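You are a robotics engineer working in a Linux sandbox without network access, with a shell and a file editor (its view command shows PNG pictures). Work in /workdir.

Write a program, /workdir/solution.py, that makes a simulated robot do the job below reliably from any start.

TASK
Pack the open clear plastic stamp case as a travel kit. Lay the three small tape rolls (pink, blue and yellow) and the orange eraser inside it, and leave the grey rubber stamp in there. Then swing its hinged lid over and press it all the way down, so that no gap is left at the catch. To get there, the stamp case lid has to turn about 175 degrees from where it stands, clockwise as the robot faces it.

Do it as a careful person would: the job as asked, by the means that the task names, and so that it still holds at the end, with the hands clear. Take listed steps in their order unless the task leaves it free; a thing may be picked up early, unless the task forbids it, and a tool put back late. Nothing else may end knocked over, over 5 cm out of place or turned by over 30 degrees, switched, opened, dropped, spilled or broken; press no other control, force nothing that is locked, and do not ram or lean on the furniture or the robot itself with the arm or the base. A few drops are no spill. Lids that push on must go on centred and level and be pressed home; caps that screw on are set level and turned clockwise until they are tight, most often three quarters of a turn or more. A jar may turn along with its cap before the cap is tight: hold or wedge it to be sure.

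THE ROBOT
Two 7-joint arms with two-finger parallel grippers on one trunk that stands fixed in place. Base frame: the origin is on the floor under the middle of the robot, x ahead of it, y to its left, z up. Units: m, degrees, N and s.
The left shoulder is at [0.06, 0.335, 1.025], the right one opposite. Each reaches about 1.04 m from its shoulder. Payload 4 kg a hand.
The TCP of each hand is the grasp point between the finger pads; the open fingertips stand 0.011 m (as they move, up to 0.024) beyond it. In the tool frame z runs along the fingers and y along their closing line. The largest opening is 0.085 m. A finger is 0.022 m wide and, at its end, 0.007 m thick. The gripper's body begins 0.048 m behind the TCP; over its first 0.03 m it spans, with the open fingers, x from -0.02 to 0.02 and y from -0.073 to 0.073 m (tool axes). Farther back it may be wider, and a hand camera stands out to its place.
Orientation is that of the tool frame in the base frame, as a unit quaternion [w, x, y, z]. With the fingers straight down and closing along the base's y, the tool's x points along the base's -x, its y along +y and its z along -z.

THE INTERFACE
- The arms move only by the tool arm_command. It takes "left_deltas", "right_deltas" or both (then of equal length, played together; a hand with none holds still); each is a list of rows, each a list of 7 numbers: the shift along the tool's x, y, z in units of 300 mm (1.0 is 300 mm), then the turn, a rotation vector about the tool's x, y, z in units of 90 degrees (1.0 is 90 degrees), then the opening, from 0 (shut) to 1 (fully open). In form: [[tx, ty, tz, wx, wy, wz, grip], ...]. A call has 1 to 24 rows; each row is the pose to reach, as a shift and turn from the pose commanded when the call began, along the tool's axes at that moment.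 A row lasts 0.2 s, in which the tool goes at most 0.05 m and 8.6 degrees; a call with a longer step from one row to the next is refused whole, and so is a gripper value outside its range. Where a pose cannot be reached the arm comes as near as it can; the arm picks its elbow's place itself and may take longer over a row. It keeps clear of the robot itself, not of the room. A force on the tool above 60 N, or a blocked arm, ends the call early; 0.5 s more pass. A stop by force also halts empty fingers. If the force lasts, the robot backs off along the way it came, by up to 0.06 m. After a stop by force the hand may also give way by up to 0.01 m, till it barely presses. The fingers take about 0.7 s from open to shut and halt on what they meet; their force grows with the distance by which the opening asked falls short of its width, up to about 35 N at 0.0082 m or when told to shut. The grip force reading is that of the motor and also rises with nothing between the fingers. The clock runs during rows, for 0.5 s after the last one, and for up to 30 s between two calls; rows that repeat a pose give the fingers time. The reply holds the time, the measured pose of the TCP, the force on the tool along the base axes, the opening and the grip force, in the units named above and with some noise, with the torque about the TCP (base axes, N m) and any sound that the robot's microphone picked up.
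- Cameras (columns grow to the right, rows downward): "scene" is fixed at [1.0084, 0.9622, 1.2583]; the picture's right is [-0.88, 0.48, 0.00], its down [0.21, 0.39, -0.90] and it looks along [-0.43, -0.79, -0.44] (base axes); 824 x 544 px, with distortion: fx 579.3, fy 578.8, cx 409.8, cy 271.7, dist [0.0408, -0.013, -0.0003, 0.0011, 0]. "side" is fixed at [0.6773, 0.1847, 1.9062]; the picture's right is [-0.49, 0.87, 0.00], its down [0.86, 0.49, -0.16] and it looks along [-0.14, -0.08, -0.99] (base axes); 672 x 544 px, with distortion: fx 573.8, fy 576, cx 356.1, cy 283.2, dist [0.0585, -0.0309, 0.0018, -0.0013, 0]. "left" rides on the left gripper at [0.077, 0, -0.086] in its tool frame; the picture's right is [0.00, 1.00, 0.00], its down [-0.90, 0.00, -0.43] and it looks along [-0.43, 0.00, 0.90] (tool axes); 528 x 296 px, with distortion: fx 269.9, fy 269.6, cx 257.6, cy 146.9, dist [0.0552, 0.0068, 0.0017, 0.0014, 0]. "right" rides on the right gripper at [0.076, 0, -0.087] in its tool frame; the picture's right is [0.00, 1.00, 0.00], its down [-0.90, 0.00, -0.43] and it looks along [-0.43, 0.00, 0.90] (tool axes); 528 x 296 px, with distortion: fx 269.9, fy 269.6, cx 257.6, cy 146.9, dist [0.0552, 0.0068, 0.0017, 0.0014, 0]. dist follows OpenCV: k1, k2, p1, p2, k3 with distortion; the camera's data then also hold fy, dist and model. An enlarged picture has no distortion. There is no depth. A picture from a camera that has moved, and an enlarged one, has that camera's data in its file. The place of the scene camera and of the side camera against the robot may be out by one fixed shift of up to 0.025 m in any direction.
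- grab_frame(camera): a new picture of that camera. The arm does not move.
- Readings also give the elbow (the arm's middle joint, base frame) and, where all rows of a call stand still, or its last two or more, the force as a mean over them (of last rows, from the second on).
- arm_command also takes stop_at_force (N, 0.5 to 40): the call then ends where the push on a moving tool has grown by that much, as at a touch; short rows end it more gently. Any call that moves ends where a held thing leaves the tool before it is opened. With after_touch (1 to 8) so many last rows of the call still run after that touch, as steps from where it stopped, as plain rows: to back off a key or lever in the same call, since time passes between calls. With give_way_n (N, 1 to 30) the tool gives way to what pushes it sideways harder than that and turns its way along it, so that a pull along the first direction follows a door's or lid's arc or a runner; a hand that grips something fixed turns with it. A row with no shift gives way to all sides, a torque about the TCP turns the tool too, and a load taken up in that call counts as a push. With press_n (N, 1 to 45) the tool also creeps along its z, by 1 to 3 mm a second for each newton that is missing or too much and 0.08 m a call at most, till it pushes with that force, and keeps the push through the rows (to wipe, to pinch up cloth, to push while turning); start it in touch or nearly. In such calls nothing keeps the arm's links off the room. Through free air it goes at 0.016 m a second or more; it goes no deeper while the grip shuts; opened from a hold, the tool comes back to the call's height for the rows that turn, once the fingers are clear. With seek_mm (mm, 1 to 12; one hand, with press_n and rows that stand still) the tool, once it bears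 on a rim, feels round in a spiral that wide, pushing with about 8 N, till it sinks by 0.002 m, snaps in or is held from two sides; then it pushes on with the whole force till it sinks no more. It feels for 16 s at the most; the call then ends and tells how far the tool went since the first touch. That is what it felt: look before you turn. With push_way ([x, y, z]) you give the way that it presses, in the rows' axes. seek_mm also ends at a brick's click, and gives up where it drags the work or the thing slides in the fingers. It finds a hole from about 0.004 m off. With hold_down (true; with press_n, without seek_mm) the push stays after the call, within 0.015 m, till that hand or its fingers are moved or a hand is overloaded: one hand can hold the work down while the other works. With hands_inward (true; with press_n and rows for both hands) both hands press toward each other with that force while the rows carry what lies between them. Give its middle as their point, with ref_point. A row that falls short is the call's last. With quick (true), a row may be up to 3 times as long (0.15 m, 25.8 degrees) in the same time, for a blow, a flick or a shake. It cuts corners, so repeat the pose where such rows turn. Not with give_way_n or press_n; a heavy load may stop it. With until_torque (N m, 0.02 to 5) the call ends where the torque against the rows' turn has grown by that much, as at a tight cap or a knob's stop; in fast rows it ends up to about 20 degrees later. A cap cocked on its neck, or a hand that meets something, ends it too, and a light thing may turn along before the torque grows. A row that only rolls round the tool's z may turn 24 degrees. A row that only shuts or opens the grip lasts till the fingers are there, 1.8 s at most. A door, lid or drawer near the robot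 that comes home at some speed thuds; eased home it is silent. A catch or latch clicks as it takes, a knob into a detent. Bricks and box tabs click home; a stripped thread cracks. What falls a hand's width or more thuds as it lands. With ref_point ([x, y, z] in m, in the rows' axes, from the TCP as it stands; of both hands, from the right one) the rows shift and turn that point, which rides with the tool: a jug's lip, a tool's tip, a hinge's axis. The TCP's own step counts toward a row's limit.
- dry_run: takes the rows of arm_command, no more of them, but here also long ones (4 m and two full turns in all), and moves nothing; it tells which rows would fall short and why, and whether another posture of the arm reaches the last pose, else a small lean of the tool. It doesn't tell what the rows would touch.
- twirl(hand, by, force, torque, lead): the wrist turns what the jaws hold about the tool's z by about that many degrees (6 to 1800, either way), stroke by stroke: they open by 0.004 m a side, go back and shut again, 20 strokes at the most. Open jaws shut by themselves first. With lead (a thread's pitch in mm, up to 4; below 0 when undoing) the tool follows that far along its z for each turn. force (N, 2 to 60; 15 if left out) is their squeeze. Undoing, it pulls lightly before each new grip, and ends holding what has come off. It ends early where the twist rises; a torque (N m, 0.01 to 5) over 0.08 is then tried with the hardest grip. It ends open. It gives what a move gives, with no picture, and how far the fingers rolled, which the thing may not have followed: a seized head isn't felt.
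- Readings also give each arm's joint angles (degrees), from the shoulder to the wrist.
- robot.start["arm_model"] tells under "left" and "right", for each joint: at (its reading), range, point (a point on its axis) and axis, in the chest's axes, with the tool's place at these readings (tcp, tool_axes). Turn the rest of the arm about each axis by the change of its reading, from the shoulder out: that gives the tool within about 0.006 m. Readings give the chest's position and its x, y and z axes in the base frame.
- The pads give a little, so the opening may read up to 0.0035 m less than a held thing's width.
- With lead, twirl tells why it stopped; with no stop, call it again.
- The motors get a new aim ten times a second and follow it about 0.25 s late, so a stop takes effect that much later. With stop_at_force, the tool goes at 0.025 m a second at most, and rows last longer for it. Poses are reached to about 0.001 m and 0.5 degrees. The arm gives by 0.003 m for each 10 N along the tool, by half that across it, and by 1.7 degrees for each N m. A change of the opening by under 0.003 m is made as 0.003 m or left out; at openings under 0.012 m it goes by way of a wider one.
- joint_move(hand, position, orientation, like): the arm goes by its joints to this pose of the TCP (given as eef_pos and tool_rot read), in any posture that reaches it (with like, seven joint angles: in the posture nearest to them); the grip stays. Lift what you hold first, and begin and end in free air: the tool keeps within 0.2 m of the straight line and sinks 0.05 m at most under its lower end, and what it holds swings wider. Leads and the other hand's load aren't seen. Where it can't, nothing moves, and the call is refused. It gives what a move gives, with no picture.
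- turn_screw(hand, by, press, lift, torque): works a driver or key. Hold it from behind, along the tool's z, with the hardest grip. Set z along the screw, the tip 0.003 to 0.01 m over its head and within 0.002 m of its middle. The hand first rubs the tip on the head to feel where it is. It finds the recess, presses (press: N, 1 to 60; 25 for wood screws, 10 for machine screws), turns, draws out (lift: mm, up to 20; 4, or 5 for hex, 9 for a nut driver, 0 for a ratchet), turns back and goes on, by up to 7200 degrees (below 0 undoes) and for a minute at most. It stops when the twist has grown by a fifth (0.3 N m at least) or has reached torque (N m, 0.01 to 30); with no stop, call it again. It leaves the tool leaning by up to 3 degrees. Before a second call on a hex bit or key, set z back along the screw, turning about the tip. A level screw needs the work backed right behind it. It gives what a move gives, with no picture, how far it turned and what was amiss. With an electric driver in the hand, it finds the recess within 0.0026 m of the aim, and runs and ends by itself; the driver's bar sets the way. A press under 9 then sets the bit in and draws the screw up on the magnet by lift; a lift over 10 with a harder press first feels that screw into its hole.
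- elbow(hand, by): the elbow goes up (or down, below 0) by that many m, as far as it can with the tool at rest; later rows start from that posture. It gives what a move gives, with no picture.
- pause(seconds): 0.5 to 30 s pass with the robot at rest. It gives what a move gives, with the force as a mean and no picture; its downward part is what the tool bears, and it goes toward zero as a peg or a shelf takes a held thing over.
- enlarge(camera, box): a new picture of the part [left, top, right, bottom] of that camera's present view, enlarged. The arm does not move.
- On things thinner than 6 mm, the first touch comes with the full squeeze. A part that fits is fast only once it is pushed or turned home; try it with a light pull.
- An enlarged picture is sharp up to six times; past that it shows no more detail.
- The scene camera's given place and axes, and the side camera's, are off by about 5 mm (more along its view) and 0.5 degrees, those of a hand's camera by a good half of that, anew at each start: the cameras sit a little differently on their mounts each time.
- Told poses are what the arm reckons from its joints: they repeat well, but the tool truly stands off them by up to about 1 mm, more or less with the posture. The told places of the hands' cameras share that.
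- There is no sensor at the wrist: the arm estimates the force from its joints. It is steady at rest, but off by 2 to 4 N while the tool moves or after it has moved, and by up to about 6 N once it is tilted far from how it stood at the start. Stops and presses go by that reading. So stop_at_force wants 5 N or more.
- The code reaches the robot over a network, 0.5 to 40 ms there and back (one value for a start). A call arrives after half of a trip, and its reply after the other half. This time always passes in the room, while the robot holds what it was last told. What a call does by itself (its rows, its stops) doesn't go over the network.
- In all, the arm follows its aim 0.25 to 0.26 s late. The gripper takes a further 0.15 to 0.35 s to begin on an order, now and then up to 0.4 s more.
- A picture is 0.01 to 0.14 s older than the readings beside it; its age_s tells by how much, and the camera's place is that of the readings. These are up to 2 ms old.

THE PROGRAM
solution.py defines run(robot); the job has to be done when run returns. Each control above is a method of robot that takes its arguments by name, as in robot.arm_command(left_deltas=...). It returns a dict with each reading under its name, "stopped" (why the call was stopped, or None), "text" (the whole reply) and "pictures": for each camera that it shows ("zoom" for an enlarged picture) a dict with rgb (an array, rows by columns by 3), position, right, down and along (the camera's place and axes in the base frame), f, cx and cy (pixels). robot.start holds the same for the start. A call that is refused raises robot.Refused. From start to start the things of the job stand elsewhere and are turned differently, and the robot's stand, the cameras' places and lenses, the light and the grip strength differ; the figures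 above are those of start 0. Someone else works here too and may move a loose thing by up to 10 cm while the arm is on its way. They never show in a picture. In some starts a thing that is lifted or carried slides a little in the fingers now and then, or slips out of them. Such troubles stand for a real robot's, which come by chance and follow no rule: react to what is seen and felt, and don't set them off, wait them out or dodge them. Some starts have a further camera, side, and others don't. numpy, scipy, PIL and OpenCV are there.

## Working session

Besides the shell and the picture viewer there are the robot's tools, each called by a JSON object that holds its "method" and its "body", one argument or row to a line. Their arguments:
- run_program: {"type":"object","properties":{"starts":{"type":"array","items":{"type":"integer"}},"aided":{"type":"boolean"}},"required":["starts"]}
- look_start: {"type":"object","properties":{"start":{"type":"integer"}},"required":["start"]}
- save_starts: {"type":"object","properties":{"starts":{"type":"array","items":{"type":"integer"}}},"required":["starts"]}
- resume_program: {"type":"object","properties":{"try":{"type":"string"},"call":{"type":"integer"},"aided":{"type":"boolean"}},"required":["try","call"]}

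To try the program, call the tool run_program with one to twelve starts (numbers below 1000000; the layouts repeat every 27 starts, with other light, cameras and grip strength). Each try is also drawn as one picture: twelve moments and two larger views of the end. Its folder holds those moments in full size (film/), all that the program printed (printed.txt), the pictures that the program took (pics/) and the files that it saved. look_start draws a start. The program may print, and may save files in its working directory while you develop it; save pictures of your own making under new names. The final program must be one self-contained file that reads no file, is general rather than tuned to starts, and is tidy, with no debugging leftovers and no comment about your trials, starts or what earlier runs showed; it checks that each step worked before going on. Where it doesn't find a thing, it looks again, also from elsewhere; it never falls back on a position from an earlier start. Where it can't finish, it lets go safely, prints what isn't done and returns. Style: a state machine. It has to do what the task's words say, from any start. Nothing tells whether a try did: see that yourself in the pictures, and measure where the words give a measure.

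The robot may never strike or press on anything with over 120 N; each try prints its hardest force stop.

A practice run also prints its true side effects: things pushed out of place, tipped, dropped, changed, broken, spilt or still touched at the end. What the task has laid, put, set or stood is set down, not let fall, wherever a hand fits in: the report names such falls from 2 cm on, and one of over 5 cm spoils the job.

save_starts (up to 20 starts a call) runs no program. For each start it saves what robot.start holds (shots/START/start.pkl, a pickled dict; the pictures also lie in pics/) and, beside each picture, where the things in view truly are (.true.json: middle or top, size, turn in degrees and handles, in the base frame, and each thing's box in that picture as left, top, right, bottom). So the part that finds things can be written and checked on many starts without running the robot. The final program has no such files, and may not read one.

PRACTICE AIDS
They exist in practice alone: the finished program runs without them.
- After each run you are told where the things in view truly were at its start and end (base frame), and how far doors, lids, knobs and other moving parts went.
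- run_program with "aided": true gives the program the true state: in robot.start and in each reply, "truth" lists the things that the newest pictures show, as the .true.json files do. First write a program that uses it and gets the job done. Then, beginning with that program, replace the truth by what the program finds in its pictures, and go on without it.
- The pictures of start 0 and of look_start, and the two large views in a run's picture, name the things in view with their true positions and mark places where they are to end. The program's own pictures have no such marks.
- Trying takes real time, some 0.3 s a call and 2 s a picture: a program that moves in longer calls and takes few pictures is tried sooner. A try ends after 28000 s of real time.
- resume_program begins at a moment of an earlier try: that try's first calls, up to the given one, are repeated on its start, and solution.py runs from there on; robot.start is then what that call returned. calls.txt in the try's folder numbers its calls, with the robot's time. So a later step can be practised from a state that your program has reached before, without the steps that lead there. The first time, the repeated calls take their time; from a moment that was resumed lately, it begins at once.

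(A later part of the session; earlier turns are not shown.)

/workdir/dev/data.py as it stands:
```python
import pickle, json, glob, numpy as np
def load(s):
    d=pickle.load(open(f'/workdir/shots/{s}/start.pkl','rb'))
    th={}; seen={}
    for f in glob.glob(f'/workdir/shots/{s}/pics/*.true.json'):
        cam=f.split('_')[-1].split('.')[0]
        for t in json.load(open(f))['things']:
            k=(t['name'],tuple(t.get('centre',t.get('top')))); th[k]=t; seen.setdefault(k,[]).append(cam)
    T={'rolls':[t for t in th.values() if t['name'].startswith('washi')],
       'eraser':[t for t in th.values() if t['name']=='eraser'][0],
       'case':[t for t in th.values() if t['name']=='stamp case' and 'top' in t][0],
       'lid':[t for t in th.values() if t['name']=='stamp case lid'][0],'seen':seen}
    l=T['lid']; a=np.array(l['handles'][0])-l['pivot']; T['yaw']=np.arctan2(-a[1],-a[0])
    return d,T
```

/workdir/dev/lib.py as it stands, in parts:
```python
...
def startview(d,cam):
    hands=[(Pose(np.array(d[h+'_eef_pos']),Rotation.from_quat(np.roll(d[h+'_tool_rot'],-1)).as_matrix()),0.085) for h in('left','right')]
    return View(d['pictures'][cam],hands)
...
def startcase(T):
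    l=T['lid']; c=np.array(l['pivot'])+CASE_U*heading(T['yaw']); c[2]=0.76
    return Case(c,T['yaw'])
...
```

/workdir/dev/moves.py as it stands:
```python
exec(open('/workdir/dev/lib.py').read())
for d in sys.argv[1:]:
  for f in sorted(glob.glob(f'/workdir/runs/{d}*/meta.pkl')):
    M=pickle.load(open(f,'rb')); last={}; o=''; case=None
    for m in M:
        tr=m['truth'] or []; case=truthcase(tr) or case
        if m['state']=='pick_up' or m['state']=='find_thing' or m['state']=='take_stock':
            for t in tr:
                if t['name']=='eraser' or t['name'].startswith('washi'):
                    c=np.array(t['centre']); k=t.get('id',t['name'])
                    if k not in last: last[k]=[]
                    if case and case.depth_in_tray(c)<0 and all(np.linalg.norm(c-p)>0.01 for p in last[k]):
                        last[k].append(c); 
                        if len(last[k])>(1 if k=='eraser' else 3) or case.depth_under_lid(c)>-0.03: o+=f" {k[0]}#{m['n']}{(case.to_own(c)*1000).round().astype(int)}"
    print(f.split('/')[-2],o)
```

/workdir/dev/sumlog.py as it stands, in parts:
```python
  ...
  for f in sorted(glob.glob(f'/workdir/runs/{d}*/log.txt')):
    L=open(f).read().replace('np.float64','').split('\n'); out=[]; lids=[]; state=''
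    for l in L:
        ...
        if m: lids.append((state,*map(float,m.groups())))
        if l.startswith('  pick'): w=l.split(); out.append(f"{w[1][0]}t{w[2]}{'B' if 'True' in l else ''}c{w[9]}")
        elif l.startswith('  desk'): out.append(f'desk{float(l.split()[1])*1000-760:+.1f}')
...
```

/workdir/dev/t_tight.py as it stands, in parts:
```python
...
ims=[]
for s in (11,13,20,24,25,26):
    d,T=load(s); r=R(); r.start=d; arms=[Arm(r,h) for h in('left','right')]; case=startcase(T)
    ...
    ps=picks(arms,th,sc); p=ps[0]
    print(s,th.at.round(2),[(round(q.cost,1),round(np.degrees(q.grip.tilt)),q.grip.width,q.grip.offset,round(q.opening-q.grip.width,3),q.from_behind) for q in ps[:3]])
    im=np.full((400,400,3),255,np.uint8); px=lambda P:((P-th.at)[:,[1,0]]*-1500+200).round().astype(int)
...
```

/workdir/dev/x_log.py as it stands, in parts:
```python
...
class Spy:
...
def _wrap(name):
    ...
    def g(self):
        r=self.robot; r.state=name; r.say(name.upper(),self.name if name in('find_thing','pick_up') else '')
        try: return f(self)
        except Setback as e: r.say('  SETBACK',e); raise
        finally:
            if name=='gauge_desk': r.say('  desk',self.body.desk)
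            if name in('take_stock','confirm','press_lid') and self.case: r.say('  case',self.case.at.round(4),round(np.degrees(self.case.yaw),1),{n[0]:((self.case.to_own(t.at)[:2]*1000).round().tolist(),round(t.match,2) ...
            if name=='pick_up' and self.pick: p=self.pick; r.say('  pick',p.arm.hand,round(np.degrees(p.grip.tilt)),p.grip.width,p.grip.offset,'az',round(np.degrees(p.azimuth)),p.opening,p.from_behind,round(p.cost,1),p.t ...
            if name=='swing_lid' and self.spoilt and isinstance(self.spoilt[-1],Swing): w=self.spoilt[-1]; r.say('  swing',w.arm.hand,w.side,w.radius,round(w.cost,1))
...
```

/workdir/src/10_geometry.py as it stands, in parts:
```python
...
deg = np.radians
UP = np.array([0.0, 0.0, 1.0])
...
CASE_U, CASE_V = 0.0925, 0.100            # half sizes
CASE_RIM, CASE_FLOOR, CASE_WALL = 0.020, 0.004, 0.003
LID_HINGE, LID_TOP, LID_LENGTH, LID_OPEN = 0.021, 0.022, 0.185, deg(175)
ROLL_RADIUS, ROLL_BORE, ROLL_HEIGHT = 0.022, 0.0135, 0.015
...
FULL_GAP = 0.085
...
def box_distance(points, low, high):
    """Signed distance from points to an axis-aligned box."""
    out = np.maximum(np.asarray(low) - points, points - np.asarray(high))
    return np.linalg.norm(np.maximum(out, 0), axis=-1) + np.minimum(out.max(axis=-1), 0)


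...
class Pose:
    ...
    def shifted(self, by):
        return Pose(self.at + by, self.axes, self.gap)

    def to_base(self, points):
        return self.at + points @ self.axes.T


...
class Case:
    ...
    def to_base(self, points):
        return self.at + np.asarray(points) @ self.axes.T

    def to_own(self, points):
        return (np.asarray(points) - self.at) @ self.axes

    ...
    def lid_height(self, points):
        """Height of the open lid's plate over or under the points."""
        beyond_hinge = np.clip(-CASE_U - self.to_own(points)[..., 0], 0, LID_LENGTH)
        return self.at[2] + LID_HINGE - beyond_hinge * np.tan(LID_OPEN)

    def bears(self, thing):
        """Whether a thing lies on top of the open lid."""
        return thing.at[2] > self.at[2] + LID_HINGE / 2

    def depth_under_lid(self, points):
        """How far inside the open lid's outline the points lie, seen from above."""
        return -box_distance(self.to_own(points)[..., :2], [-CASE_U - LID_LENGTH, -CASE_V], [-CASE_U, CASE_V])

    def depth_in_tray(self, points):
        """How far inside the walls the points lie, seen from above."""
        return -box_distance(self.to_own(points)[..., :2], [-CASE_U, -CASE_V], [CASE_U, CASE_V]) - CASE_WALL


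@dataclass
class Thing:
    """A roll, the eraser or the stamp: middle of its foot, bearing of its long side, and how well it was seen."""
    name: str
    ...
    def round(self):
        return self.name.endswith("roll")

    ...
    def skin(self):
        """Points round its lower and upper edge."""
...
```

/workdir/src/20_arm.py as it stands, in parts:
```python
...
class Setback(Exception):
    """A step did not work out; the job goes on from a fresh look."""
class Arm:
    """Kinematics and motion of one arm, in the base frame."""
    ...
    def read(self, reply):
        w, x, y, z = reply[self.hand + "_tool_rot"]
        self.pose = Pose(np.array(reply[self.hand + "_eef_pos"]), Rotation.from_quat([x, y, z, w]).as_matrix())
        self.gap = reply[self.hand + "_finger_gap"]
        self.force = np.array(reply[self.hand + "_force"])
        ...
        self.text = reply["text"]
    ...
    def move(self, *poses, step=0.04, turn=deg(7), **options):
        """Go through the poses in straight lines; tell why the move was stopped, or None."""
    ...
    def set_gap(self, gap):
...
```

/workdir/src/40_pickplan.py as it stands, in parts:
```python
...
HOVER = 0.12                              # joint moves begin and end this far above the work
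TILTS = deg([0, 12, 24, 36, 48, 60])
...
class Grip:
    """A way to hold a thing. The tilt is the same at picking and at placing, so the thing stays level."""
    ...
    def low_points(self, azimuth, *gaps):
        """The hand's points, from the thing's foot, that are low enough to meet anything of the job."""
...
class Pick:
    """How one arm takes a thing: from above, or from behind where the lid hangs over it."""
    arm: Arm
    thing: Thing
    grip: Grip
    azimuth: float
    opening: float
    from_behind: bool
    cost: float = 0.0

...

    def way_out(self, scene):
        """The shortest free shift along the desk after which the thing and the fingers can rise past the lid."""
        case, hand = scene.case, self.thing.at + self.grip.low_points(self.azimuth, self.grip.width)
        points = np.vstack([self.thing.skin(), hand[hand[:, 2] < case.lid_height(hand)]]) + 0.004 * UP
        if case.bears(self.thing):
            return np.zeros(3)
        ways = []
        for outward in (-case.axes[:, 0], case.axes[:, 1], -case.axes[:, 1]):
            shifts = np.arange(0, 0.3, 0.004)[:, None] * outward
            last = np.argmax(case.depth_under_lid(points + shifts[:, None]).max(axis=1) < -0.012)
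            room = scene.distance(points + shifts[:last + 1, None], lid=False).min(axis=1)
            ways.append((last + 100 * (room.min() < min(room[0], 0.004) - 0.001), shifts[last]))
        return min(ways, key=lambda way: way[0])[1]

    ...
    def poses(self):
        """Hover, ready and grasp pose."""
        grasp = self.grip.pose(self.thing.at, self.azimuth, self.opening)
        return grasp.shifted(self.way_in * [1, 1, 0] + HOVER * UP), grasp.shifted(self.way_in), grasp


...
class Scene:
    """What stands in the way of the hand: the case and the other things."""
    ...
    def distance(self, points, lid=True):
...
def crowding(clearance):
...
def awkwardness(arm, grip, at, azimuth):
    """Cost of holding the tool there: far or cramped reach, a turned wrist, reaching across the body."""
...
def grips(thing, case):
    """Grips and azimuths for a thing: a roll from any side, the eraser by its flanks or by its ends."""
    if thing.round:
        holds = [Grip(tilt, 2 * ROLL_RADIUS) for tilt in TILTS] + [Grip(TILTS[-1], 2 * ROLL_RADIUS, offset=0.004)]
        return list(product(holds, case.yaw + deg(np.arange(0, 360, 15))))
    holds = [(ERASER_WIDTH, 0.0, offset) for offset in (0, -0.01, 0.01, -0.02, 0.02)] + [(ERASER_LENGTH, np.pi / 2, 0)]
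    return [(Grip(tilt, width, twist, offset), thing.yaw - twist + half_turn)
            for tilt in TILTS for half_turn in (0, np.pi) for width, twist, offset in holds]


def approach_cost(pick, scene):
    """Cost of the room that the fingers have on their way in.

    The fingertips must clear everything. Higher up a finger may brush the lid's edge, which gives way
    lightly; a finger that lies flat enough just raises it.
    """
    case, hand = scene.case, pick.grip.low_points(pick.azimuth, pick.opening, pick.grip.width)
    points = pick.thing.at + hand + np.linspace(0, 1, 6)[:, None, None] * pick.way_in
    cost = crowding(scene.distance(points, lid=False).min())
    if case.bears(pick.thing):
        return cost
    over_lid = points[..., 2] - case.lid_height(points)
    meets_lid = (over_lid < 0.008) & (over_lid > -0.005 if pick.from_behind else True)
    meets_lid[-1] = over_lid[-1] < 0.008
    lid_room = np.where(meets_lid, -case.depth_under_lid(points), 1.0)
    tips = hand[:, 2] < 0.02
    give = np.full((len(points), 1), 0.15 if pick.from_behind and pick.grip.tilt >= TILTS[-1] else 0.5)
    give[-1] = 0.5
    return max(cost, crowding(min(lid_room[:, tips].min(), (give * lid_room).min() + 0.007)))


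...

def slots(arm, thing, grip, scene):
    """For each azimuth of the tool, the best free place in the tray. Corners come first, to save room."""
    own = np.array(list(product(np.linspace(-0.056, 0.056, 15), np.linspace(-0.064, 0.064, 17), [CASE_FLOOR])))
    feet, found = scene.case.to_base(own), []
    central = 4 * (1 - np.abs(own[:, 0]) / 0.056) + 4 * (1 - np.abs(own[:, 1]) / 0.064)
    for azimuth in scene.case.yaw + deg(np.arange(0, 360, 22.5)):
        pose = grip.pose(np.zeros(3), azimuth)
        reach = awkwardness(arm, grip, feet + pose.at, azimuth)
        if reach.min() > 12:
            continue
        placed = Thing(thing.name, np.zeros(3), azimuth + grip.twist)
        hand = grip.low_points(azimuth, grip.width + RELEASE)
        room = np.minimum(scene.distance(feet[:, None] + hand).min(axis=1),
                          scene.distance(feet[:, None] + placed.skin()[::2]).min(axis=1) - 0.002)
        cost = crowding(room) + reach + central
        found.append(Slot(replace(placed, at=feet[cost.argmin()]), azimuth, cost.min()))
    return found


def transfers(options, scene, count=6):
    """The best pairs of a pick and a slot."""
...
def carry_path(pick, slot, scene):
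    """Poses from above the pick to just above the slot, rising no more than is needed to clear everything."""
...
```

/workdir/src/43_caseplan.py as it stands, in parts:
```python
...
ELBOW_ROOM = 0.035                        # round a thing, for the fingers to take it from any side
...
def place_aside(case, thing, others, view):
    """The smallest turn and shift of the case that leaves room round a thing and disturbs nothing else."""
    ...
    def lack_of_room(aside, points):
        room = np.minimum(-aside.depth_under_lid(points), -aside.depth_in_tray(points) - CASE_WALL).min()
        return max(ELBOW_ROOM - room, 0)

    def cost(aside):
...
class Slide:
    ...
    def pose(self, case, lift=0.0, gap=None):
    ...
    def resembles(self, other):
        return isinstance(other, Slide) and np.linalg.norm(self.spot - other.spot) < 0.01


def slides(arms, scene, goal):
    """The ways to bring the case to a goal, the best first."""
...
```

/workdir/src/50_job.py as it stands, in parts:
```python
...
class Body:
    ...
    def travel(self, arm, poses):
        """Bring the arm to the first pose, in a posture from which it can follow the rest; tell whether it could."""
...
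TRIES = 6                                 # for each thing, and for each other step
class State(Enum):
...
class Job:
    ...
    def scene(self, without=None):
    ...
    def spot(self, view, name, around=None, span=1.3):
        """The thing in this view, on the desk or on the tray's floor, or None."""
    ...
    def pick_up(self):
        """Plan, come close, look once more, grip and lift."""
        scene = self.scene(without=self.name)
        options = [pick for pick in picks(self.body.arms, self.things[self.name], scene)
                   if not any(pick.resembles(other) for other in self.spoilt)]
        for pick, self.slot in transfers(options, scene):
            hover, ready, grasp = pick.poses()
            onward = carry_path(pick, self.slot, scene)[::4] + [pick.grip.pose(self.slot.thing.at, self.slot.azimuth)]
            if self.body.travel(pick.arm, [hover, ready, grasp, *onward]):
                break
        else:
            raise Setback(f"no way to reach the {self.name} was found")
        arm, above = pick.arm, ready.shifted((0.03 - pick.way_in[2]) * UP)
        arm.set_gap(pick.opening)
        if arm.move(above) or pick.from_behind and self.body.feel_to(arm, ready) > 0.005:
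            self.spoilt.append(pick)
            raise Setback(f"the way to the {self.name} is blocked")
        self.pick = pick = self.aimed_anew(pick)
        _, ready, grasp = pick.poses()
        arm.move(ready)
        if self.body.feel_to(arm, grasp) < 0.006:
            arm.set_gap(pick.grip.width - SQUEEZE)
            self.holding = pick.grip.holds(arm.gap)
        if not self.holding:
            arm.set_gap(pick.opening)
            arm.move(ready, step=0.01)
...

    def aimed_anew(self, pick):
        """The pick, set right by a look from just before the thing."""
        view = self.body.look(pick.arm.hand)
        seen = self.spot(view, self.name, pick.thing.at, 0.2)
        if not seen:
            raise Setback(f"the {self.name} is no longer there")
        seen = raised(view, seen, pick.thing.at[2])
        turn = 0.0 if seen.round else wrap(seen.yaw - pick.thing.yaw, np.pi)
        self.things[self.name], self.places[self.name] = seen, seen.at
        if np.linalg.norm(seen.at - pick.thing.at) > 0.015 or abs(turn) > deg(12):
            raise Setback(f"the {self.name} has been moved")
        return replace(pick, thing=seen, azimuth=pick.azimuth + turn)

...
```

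```bash
cd /workdir && grep -E "^  pick|^FIND|SETBACK" runs/010_start119/log.txt | cut -c1-150 | head -24; python3 - <<'E'
def sub(f,a,b):
    s=open(f).read(); assert s.count(a)==1,(f,a,s.count(a)); open(f,'w').write(s.replace(a,b))
def cut(f,a,b,new):
    s=open(f).read(); i=s.index(a); j=s.index(b,i); open(f,'w').write(s[:i]+new+s[j:])
P='src/40_pickplan.py'; J='src/50_job.py'; C='src/43_caseplan.py'; G='src/10_geometry.py'
cut(P,'''    """How one arm takes a thing: from above''','''    def way_out(''','''    """How one arm takes a thing from above, and how much room its fingers have."""
    arm: Arm
    thing: Thing
    grip: Grip
    azimuth: float
    opening: float
    room: float
    cost: float

''')
sub(P,"        return grasp.shifted(self.way_in * [1, 1, 0] + HOVER * UP), grasp.shifted(self.way_in), grasp","        return grasp.shifted(HOVER * UP), grasp.shifted(0.03 * UP), grasp")
cut(P,"def approach_cost(pick, scene):","def slots(",'''def finger_room(thing, hand, scene):
    """The room round the hand's points as they come down on a thing.

    The fingertips must clear everything. Higher up a finger may just brush the lid's edge, which gives way.
    """
    case, points = scene.case, thing.at + hand
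    room = scene.distance(points, lid=False).min()
    if case.bears(thing):
        return room
    beside_lid = np.where(points[:, 2] < case.lid_height(points) + 0.008, -case.depth_under_lid(points), 1.0)
    return min(room, beside_lid[hand[:, 2] < 0.02].min(), 0.5 * beside_lid.min() + 0.007)


def picks(arms, thing, scene):
    """The ways to take a thing, the best first."""
    found = []
    for (grip, azimuth), arm in product(grips(thing, scene.case), arms):
        reach = awkwardness(arm, grip, grip.pose(thing.at, azimuth).at, azimuth)
        if reach > 25:
            continue
        options = []
        for spare in (0.036, 0.022, 0.013):
            opening = min(grip.width + spare, FULL_GAP)
            room = finger_room(thing, grip.low_points(azimuth, opening, grip.width), scene)
            cost = (reach + crowding(room) + ((0.036 - opening + grip.width) / 0.011) ** 2
                    + (grip.tilt / deg(30)) ** 2 + abs(grip.offset) / 0.006)
            options.append(Pick(arm, thing, grip, azimuth, opening, room, cost))
            if room > 0.014:
                break
        found.append(min(options, key=lambda pick: pick.cost))
    return sorted(found, key=lambda pick: pick.cost)


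''')
sub(P,'''        holds = [Grip(tilt, 2 * ROLL_RADIUS) for tilt in TILTS] + [Grip(TILTS[-1], 2 * ROLL_RADIUS, offset=0.004)]
        return list(product(holds, case.yaw + deg(np.arange(0, 360, 15))))
''','''        return list(product([Grip(tilt, 2 * ROLL_RADIUS) for tilt in TILTS], case.yaw + deg(np.arange(0, 360, 15))))
''')
cut(J,'''        for pick, self.slot in transfers(options, scene):''','''        self.pick = pick = self.aimed_anew(pick)''','''        plans = transfers(options, scene)
        if self.case_is_in_the_way(plans):
            return State.MAKE_ROOM
        for pick, self.slot in plans:
            hover, ready, grasp = pick.poses()
            onward = carry_path(pick, self.slot, scene)[::4] + [pick.grip.pose(self.slot.thing.at, self.slot.azimuth)]
            if self.body.travel(pick.arm, [hover, ready, grasp, *onward]):
                break
        else:
            raise Setback(f"no way to reach the {self.name} was found")
        arm = pick.arm
        arm.set_gap(pick.opening)
        if arm.move(ready):
            self.spoilt.append(pick)
            raise Setback(f"the way to the {self.name} is blocked")
''')
sub(J,'''    def aimed_anew(self, pick):''','''    def case_is_in_the_way(self, plans):
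        thing = self.things[self.name]
        beside = self.case.depth_in_tray(thing.at) < 0 and not self.case.bears(thing)
        return (beside and self.case.room_beside(thing.skin()) < ELBOW_ROOM - 0.008
                and (not plans or plans[0][0].room < 0.006) and self.tries[State.MAKE_ROOM] < TRIES)

    def aimed_anew(self, pick):''')
sub(G,'''        return -box_distance(self.to_own(points)[..., :2], [-CASE_U, -CASE_V], [CASE_U, CASE_V]) - CASE_WALL
''','''        return -box_distance(self.to_own(points)[..., :2], [-CASE_U, -CASE_V], [CASE_U, CASE_V]) - CASE_WALL

    def room_beside(self, points):
        """How far the nearest of the points lies outside both tray and open lid, seen from above."""
        return box_distance(self.to_own(points)[..., :2], [-CASE_U - LID_LENGTH, -CASE_V], [CASE_U, CASE_V]).min()
''')
sub(C,'''        room = np.minimum(-aside.depth_under_lid(points), -aside.depth_in_tray(points) - CASE_WALL).min()
        return max(ELBOW_ROOM - room, 0)
''','''        return max(ELBOW_ROOM - aside.room_beside(points), 0)
''')
sub(C,'''        return isinstance(other, Slide) and np.linalg.norm(self.spot - other.spot) < 0.01''','''        return isinstance(other, Slide) and np.linalg.norm(self.spot - other.spot) < 0.06''')
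X='dev/x_log.py'
sub(X,"p.opening,p.from_behind,round(p.cost,1)","p.opening,round(p.room*1000),round(p.cost,1)")
sub('dev/sumlog.py',"""{'B' if 'True' in l else ''}c{w[9]}")""","""r{w[8]}")
        elif l.startswith('  slide'): out.append(' '.join(l.split()))""")
sub('dev/t_tight.py',"q.from_behind","round(q.room*1000)")
sub('dev/t_tight.py',"(11,13,20,24,25,26)","(11,13,0,24,25,26,6,10)")
E
dev/build.sh dev/x_log.py; time python3 dev/t_tight.py | sed 's/np.float64//g'
```

```text
FIND_THING eraser
  SETBACK the eraser is no longer there
FIND_THING eraser
  SETBACK the way to the eraser is blocked
FIND_THING blue roll
  pick left 24 0.044 0.0 az 346 0.07999999999999999 False 0.7 [0.6611 0.2708 0.7614] slot [ 40. -56.] 2.6
FIND_THING eraser
  SETBACK the fingers did not get hold of the eraser
  pick left 36 0.062 0 az 272 0.085 True 2181.3 [0.7606 0.1568 0.7614] slot [-24.  64.] 2.7
FIND_THING eraser
  SETBACK the way to the eraser is blocked
  pick left 36 0.062 0 az 272 0.085 True 2181.3 [0.7606 0.1568 0.7614] slot [48. 48.] 1.7
FIND_THING eraser
  SETBACK the fingers did not get hold of the eraser
  pick left 36 0.022 0.02 az 360 0.044 True 2999.1 [0.7589 0.1559 0.7614] slot [48. 48.] 1.7
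FIND_THING pink roll
  pick right 36 0.044 0.0 az 364 0.07999999999999999 False 1.4 [ 0.7796 -0.3317  0.7614] slot [32. 56.] 2.6
FIND_THING eraser
  SETBACK the way to the eraser is blocked
  pick right 36 0.044 0.0 az 364 0.07999999999999999 False 1.4 [ 0.7796 -0.3317  0.7614] slot [-48.  48.] 1.6
FIND_THING yellow roll
  pick right 36 0.044 0.0 az 365 0.07999999999999999 False 1.5 [ 0.6045 -0.4075  0.7614] slot [-40.  40.] 4.0
1608 solution.py
11 [0.79 0.25 0.76] [((31.0), 12, 0.022, -0.02, 0.013, 2), ((40.6), 12, 0.022, -0.01, 0.013, 1), ((48.2), 24, 0.022, -0.02, 0.013, 0)]
13 [0.69 0.34 0.76] [((3.7), 12, 0.022, -0.02, 0.036, 13), ((5.0), 0, 0.022, -0.02, 0.036, 14), ((5.1), 12, 0.022, -0.01, 0.036, 7)]
0 [0.64 0.43 0.76] [((0.1), 0, 0.044, 0.0, 0.036, 13), ((0.3), 12, 0.044, 0.0, 0.036, 17), ((0.8), 24, 0.044, 0.0, 0.036, 16)]
24 [0.82 0.21 0.76] [((8.2), 24, 0.062, 0, 0.022, 5), ((30.8), 36, 0.062, 0, 0.023, 1), ((175.4), 48, 0.062, 0, 0.013, -7)]
25 [0.61 0.48 0.76] [((662.2), 60, 0.044, 0.0, 0.036, -19), ((794.3), 0, 0.044, 0.0, 0.036, -22), ((794.7), 0, 0.044, 0.0, 0.036, -22)]
26 [0.79 0.21 0.76] [((9.1), 60, 0.062, 0, 0.023, 6), ((27.0), 36, 0.062, 0, 0.023, 1), ((28.2), 48, 0.062, 0, 0.023, 1)]
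6 [ 0.83 -0.26  0.76] [((5.4), 48, 0.044, 0.0, 0.036, 13), ((5.4), 36, 0.044, 0.0, 0.036, 7), ((5.9), 36, 0.044, 0.0, 0.036, 13)]
10 [ 0.61 -0.35  0.76] [((0.9), 0, 0.044, 0.0, 0.036, 15), ((1.1), 12, 0.044, 0.0, 0.036, 12), ((1.3), 12, 0.044, 0.0, 0.036, 18)]
real	0m1.448s
user	0m1.601s
sys	0m0.046s
```

```bash
cd /workdir && cat > dev/t_aside.py <<'E'
exec(open('/workdir/dev/lib.py').read())
class R: pass
rng=np.random.default_rng(int(sys.argv[1])); ims=[]
for k in range(12):
    s=int(rng.integers(27)); d,T=load(s); r=R(); r.start=d; arms=[Arm(r,h) for h in('left','right')]; case=startcase(T)
    things=[Thing('pink roll',np.array([*t['centre'][:2],0.76])) for t in T['rolls']]
    while True:
        th=Thing(rng.choice(['eraser','blue roll']),case.to_base([rng.uniform(-.3,.13),rng.uniform(-.13,.13),0]),rng.uniform(0,6))
        if case.depth_in_tray(th.skin()).max()<-0.004 and case.room_beside(th.skin())<0.01 and min(t.distance(th.skin()).min() for t in things)>0.01: break
    v=startview(d,'side') if 'side' in d['pictures'] else None
    st=Thing('stamp',case.to_base([-0.043,-0.074,0.004]),case.yaw)
    t0=time.time(); g=place_aside(case,th,things+[st],v); t1=time.time(); sl=slides(arms,Scene(case,things+[st,th]),g); t2=time.time()
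    p=picks(arms,th,Scene(g,things))
    print(s,th.name[0],(case.to_own(th.at)[:2]*1000).round(),'turn',round(np.degrees(g.yaw-case.yaw)),(case.to_own(g.at)[:2]*1000).round(),'room',round(g.room_beside(th.skin())*1000),'slide',sl and (round(sl[0].cost,1),(sl[0].spot[:2]*1000).round().tolist()),'pick',p and (round(p[0].cost,1),round(p[0].room*1000)),f'{t1-t0:.1f} {t2-t1:.1f}')
E
python3 dev/t_aside.py 1 | sed 's/np.float64//g'
```

```text
12 b [-158.   75.] turn 40 [0. 0.] room 37 slide ((1.1), [-50.0, 98.0]) pick ((0.0), 15) 1.0 0.3
14 e [-242.  -25.] turn -70 [0. 0.] room 114 slide ((3.3), [-50.0, 98.0]) pick ((3.5), 61) 1.1 0.2
12 e [-181.  -88.] turn -25 [0. 0.] room 40 slide ((1.1), [-50.0, 98.0]) pick ((0.2), 12) 1.0 0.2
14 e [-250.   32.] turn 35 [0. 0.] room 37 slide ((1.3), [-50.0, 98.0]) pick ((2.6), 17) 1.1 0.2
13 e [  94. -120.] turn -35 [0. 0.] room 39 slide ((2.9), [20.0, -98.0]) pick ((1.2), 11) 1.0 0.2
16 b [-273.   37.] turn -45 [0. 0.] room 45 slide ((2.5), [-50.0, 98.0]) pick ((0.0), 25) 1.1 0.2
12 e [-188.   88.] turn 25 [0. 0.] room 40 slide ((0.8), [-50.0, 98.0]) pick ((0.0), 14) 1.0 0.2
16 b [-218. -109.] turn -15 [0. 0.] room 40 slide ((1.6), [-50.0, 98.0]) pick ((0.1), 14) 1.0 0.2
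21 b [-297.   38.] turn 25 [0. 0.] room 38 slide ((1.8), [-50.0, 98.0]) pick ((0.0), 23) 1.0 0.2
11 b [-179.  -74.] turn -35 [0. 0.] room 41 slide ((2.6), [20.0, -98.0]) pick ((0.2), 26) 1.0 0.2
22 e [-118.   23.] turn 80 [30. -0.] room 38 slide ((3.7), [20.0, -98.0]) pick ((0.9), 11) 1.0 0.2
24 e [-229.  -32.] turn -35 [0. 0.] room 38 slide ((4.0), [91.0, -70.0]) pick ((0.8), 12) 1.0 0.2
```

{"method": "run_program", "body": {
  "starts": [119,160,159,161],
  "aided": true
}}

```text
start 119: the program ran to its end; ended at 270 s after 157 calls; force stops 0; side effects: none; picture: runs/013_start119/film.png
truly, at the start (base frame, m): washi tape roll middle [0.778, -0.334, 0.767], turned -151.0 degrees; stamp case top [0.718, -0.053, 0.766], turned -103.0 degrees; washi tape roll middle [0.66, 0.272, 0.767], turned -45.0 degrees; washi tape roll middle [0.603, -0.41, 0.767], turned 168.0 degrees; eraser middle [0.786, 0.249, 0.766], turned -178.0 degrees; stamp case lid middle [0.76, 0.128, 0.791], turned to 175.0 degrees (shut 0.0, open 175.0)
truly, at the end (base frame, m): washi tape roll middle [0.767, -0.095, 0.774], turned -170.0 degrees; stamp case top [0.723, -0.05, 0.766], turned -105.0 degrees; washi tape roll middle [0.777, -0.009, 0.774], turned -58.0 degrees; washi tape roll middle [0.718, -0.005, 0.773], turned 148.0 degrees; eraser middle [0.666, -0.075, 0.771], turned 120.0 degrees; stamp case lid middle [0.722, -0.051, 0.783], turned to -0.0 degrees (shut 0.0, open 175.0)
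truly, parts that move: stamp case lid turns from 0 (shut) to 175 (open) degrees: 175 at the start, -0 to 175 on the way, -0 at the end; journal front pages turns from 0 (shut) to 183 (open) degrees: 180.8 at the start, 180.8 to 180.8 on the way, 180.8 at the end; written journal page turns from 0 (shut) to 181 (open) degrees: -0 at the start, -0 to -0 on the way, -0 at the end; pink clip jaw turns from 0 (shut) to 34 (open) degrees: 11.9 at the start, 11.9 to 11.9 on the way, 11.9 at the end; heat tool switch slides from 0 (shut) to 12 (open) mm: 0 at the start, 0 to 0 on the way, 0 at the end
Done: the case is packed and shut.

start 160: the program ran to its end; ended at 293 s after 162 calls; force stops 0; side effects: none; picture: runs/013_start160/film.png
truly, at the start (base frame, m): washi tape roll middle [0.62, -0.092, 0.767], turned -118.0 degrees; stamp case top [0.725, 0.237, 0.766], turned -69.0 degrees; washi tape roll middle [0.612, 0.48, 0.767], turned 72.0 degrees; washi tape roll middle [0.746, -0.114, 0.767], turned 84.0 degrees; eraser middle [0.703, 0.607, 0.766], turned -140.0 degrees; stamp case lid middle [0.658, 0.411, 0.787], turned to 175.0 degrees (shut 0.0, open 175.0); cling stamp middle [0.641, 0.252, 0.767], turned -68.0 degrees
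truly, at the end (base frame, m): washi tape roll middle [0.705, 0.269, 0.773], turned -71.0 degrees; stamp case top [0.732, 0.238, 0.766], turned -72.0 degrees; washi tape roll middle [0.777, 0.284, 0.774], turned 91.0 degrees; washi tape roll middle [0.808, 0.218, 0.774], turned 127.0 degrees; eraser middle [0.702, 0.175, 0.771], turned -162.0 degrees; stamp case lid middle [0.732, 0.237, 0.783], turned to -0.0 degrees (shut 0.0, open 175.0)
truly, parts that move: stamp case lid turns from 0 (shut) to 175 (open) degrees: 175 at the start, -0 to 175 on the way, -0 at the end; journal front pages turns from 0 (shut) to 183 (open) degrees: 180.8 at the start, 180.8 to 180.8 on the way, 180.8 at the end; pink clip jaw turns from 0 (shut) to 34 (open) degrees: 11.9 at the start, 11.9 to 11.9 on the way, 11.9 at the end; written journal page turns from 0 (shut) to 181 (open) degrees: -0 at the start, -0 to -0 on the way, -0 at the end
Done: the case is packed and shut.

start 159: the program ran to its end; ended at 232 s after 140 calls; force stops 0; side effects: none; picture: runs/013_start159/film.png
truly, at the start (base frame, m): washi tape roll middle [0.642, -0.227, 0.767], turned -68.0 degrees; stamp case top [0.776, 0.013, 0.766], turned -55.0 degrees; washi tape roll middle [0.658, 0.347, 0.767], turned 4.0 degrees; washi tape roll middle [0.724, -0.423, 0.767], turned 56.0 degrees; eraser middle [0.822, 0.214, 0.766], turned 74.0 degrees; stamp case lid middle [0.67, 0.166, 0.787], turned to 175.0 degrees (shut 0.0, open 175.0)
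truly, at the end (base frame, m): washi tape roll middle [0.839, 0.031, 0.774], turned -59.0 degrees; stamp case top [0.777, 0.016, 0.766], turned -47.0 degrees; washi tape roll middle [0.774, 0.076, 0.773], turned -5.0 degrees; washi tape roll middle [0.743, 0.033, 0.773], turned 77.0 degrees; eraser middle [0.786, -0.042, 0.772], turned 66.0 degrees; stamp case lid middle [0.778, 0.015, 0.783], turned to -0.0 degrees (shut 0.0, open 175.0)
truly, parts that move: stamp case lid turns from 0 (shut) to 175 (open) degrees: 175 at the start, -0 to 175 on the way, -0 at the end; journal front pages turns from 0 (shut) to 183 (open) degrees: 180.8 at the start, 180.8 to 180.8 on the way, 180.8 at the end; written journal page turns from 0 (shut) to 181 (open) degrees: -0 at the start, -0 to -0 on the way, -0 at the end; blank journal page turns from 0 (shut) to 181 (open) degrees: -0 at the start, -0 to -0 on the way, -0 at the end
Done: the case is packed and shut.

start 161: the program ran to its end; ended at 209 s after 121 calls; force stops 0; side effects: none; picture: runs/013_start161/film.png
truly, at the start (base frame, m): washi tape roll middle [0.789, -0.239, 0.767], turned 11.0 degrees; stamp case top [0.764, 0.028, 0.766], turned -142.0 degrees; washi tape roll middle [0.824, 0.29, 0.767], turned 99.0 degrees; washi tape roll middle [0.832, -0.403, 0.767], turned -28.0 degrees; eraser middle [0.789, 0.213, 0.766], turned 62.0 degrees; stamp case lid middle [0.911, 0.141, 0.791], turned to 175.0 degrees (shut 0.0, open 175.0)
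truly, at the end (base frame, m): washi tape roll middle [0.752, -0.043, 0.773], turned 15.0 degrees; stamp case top [0.768, 0.021, 0.766], turned -143.0 degrees; washi tape roll middle [0.705, 0.032, 0.772], turned 100.0 degrees; washi tape roll middle [0.787, 0.039, 0.773], turned -6.0 degrees; eraser middle [0.828, -0.009, 0.772], turned 59.0 degrees; stamp case lid middle [0.767, 0.02, 0.783], turned to -0.0 degrees (shut 0.0, open 175.0)
truly, parts that move: stamp case lid turns from 0 (shut) to 175 (open) degrees: 175 at the start, -0 to 175 on the way, -0 at the end; journal front pages turns from 0 (shut) to 183 (open) degrees: 180.8 at the start, 180.8 to 180.8 on the way, 180.8 at the end; pink clip jaw turns from 0 (shut) to 34 (open) degrees: 11.9 at the start, 11.9 to 11.9 on the way, 11.9 at the end; written journal page turns from 0 (shut) to 181 (open) degrees: -0 at the start, -0 to -0 on the way, -0 at the end; blank journal page turns from 0 (shut) to 181 (open) degrees: -0 at the start, -0 to -0 on the way, -0 at the end; heat tool switch slides from 0 (shut) to 12 (open) mm: 0 at the start, 0 to 0 on the way, 0 at the end
Done: the case is packed and shut.
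```

```bash
cd /workdir && cat > dev/sl.sh <<'E'
#!/bin/sh
python3 /workdir/dev/sumlog.py "$@" | tr -d '\n' | sed 's/[0-9][0-9][0-9]_start/\n/g' | sed 's/  */ /g; s/dry \(left\|right\) hand would fall short: row [0-9, ]*(row [0-9]*: \([^;(]*\)[^#!]*ano/dry(\2)/g; s/ s sim [0-9]* s real//' | cut -c1-520; echo
E
chmod +x dev/sl.sh; dev/sl.sh 013; python3 dev/moves.py 013
```

```text
119 desk+1.4 slide [0. 0. 0.] 35 lt24r16 lt24r16 rt36r125 rt24r193 slide [ 2. -11. 0.] -34 #141<click> swing left -1 0.165 0.1 END 270 drift pre 4 swing 6mm -2deg; after swing -0.0 end -0.0
159 desk+1.8 slide [0. 0. 0.] 10 lt24r15 lt36r12 rt36r98 rt24r201 #125<click> swing right -1 0.165 0.6 END 232 drift pre 17 swing 6mm 9deg; after swing -0.0 end -0.0
160 desk+1.6 slide [0. 0. 0.] -35 lt12r19 lt24r30 lt36r162 lt12r176 slide [-1. -0. 0.] 35 #137 dry left hand would fall short: row 20 (row 20: joint 5, 7 at its end (1 is at the shoulder); short by 0.002 m and 4.0 degree #139 dry left hand would fall short: row 18, 19 (row 18: joint 5, 7 at its end (1 is at the shoulder); short by 0.007 m and 3.0 de #148<click> swing left -1 0.14 4.3 END 293 drift pre 2 swing 12mm -3deg; after swing -0.0 end -0.0
161 desk+1.5 lt60r7 lt24r22 #46[SET_DOWN:the force on the tool changed by as much] rt24r70 rt36r188 #106<click> swing left -1 0.165 0.0 END 209 drift pre 2 swing 8mm -1deg; after swing -0.0 end -0.0

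013_start119 
013_start159 
013_start160  w#13[-267  -19    7]
013_start161 
```

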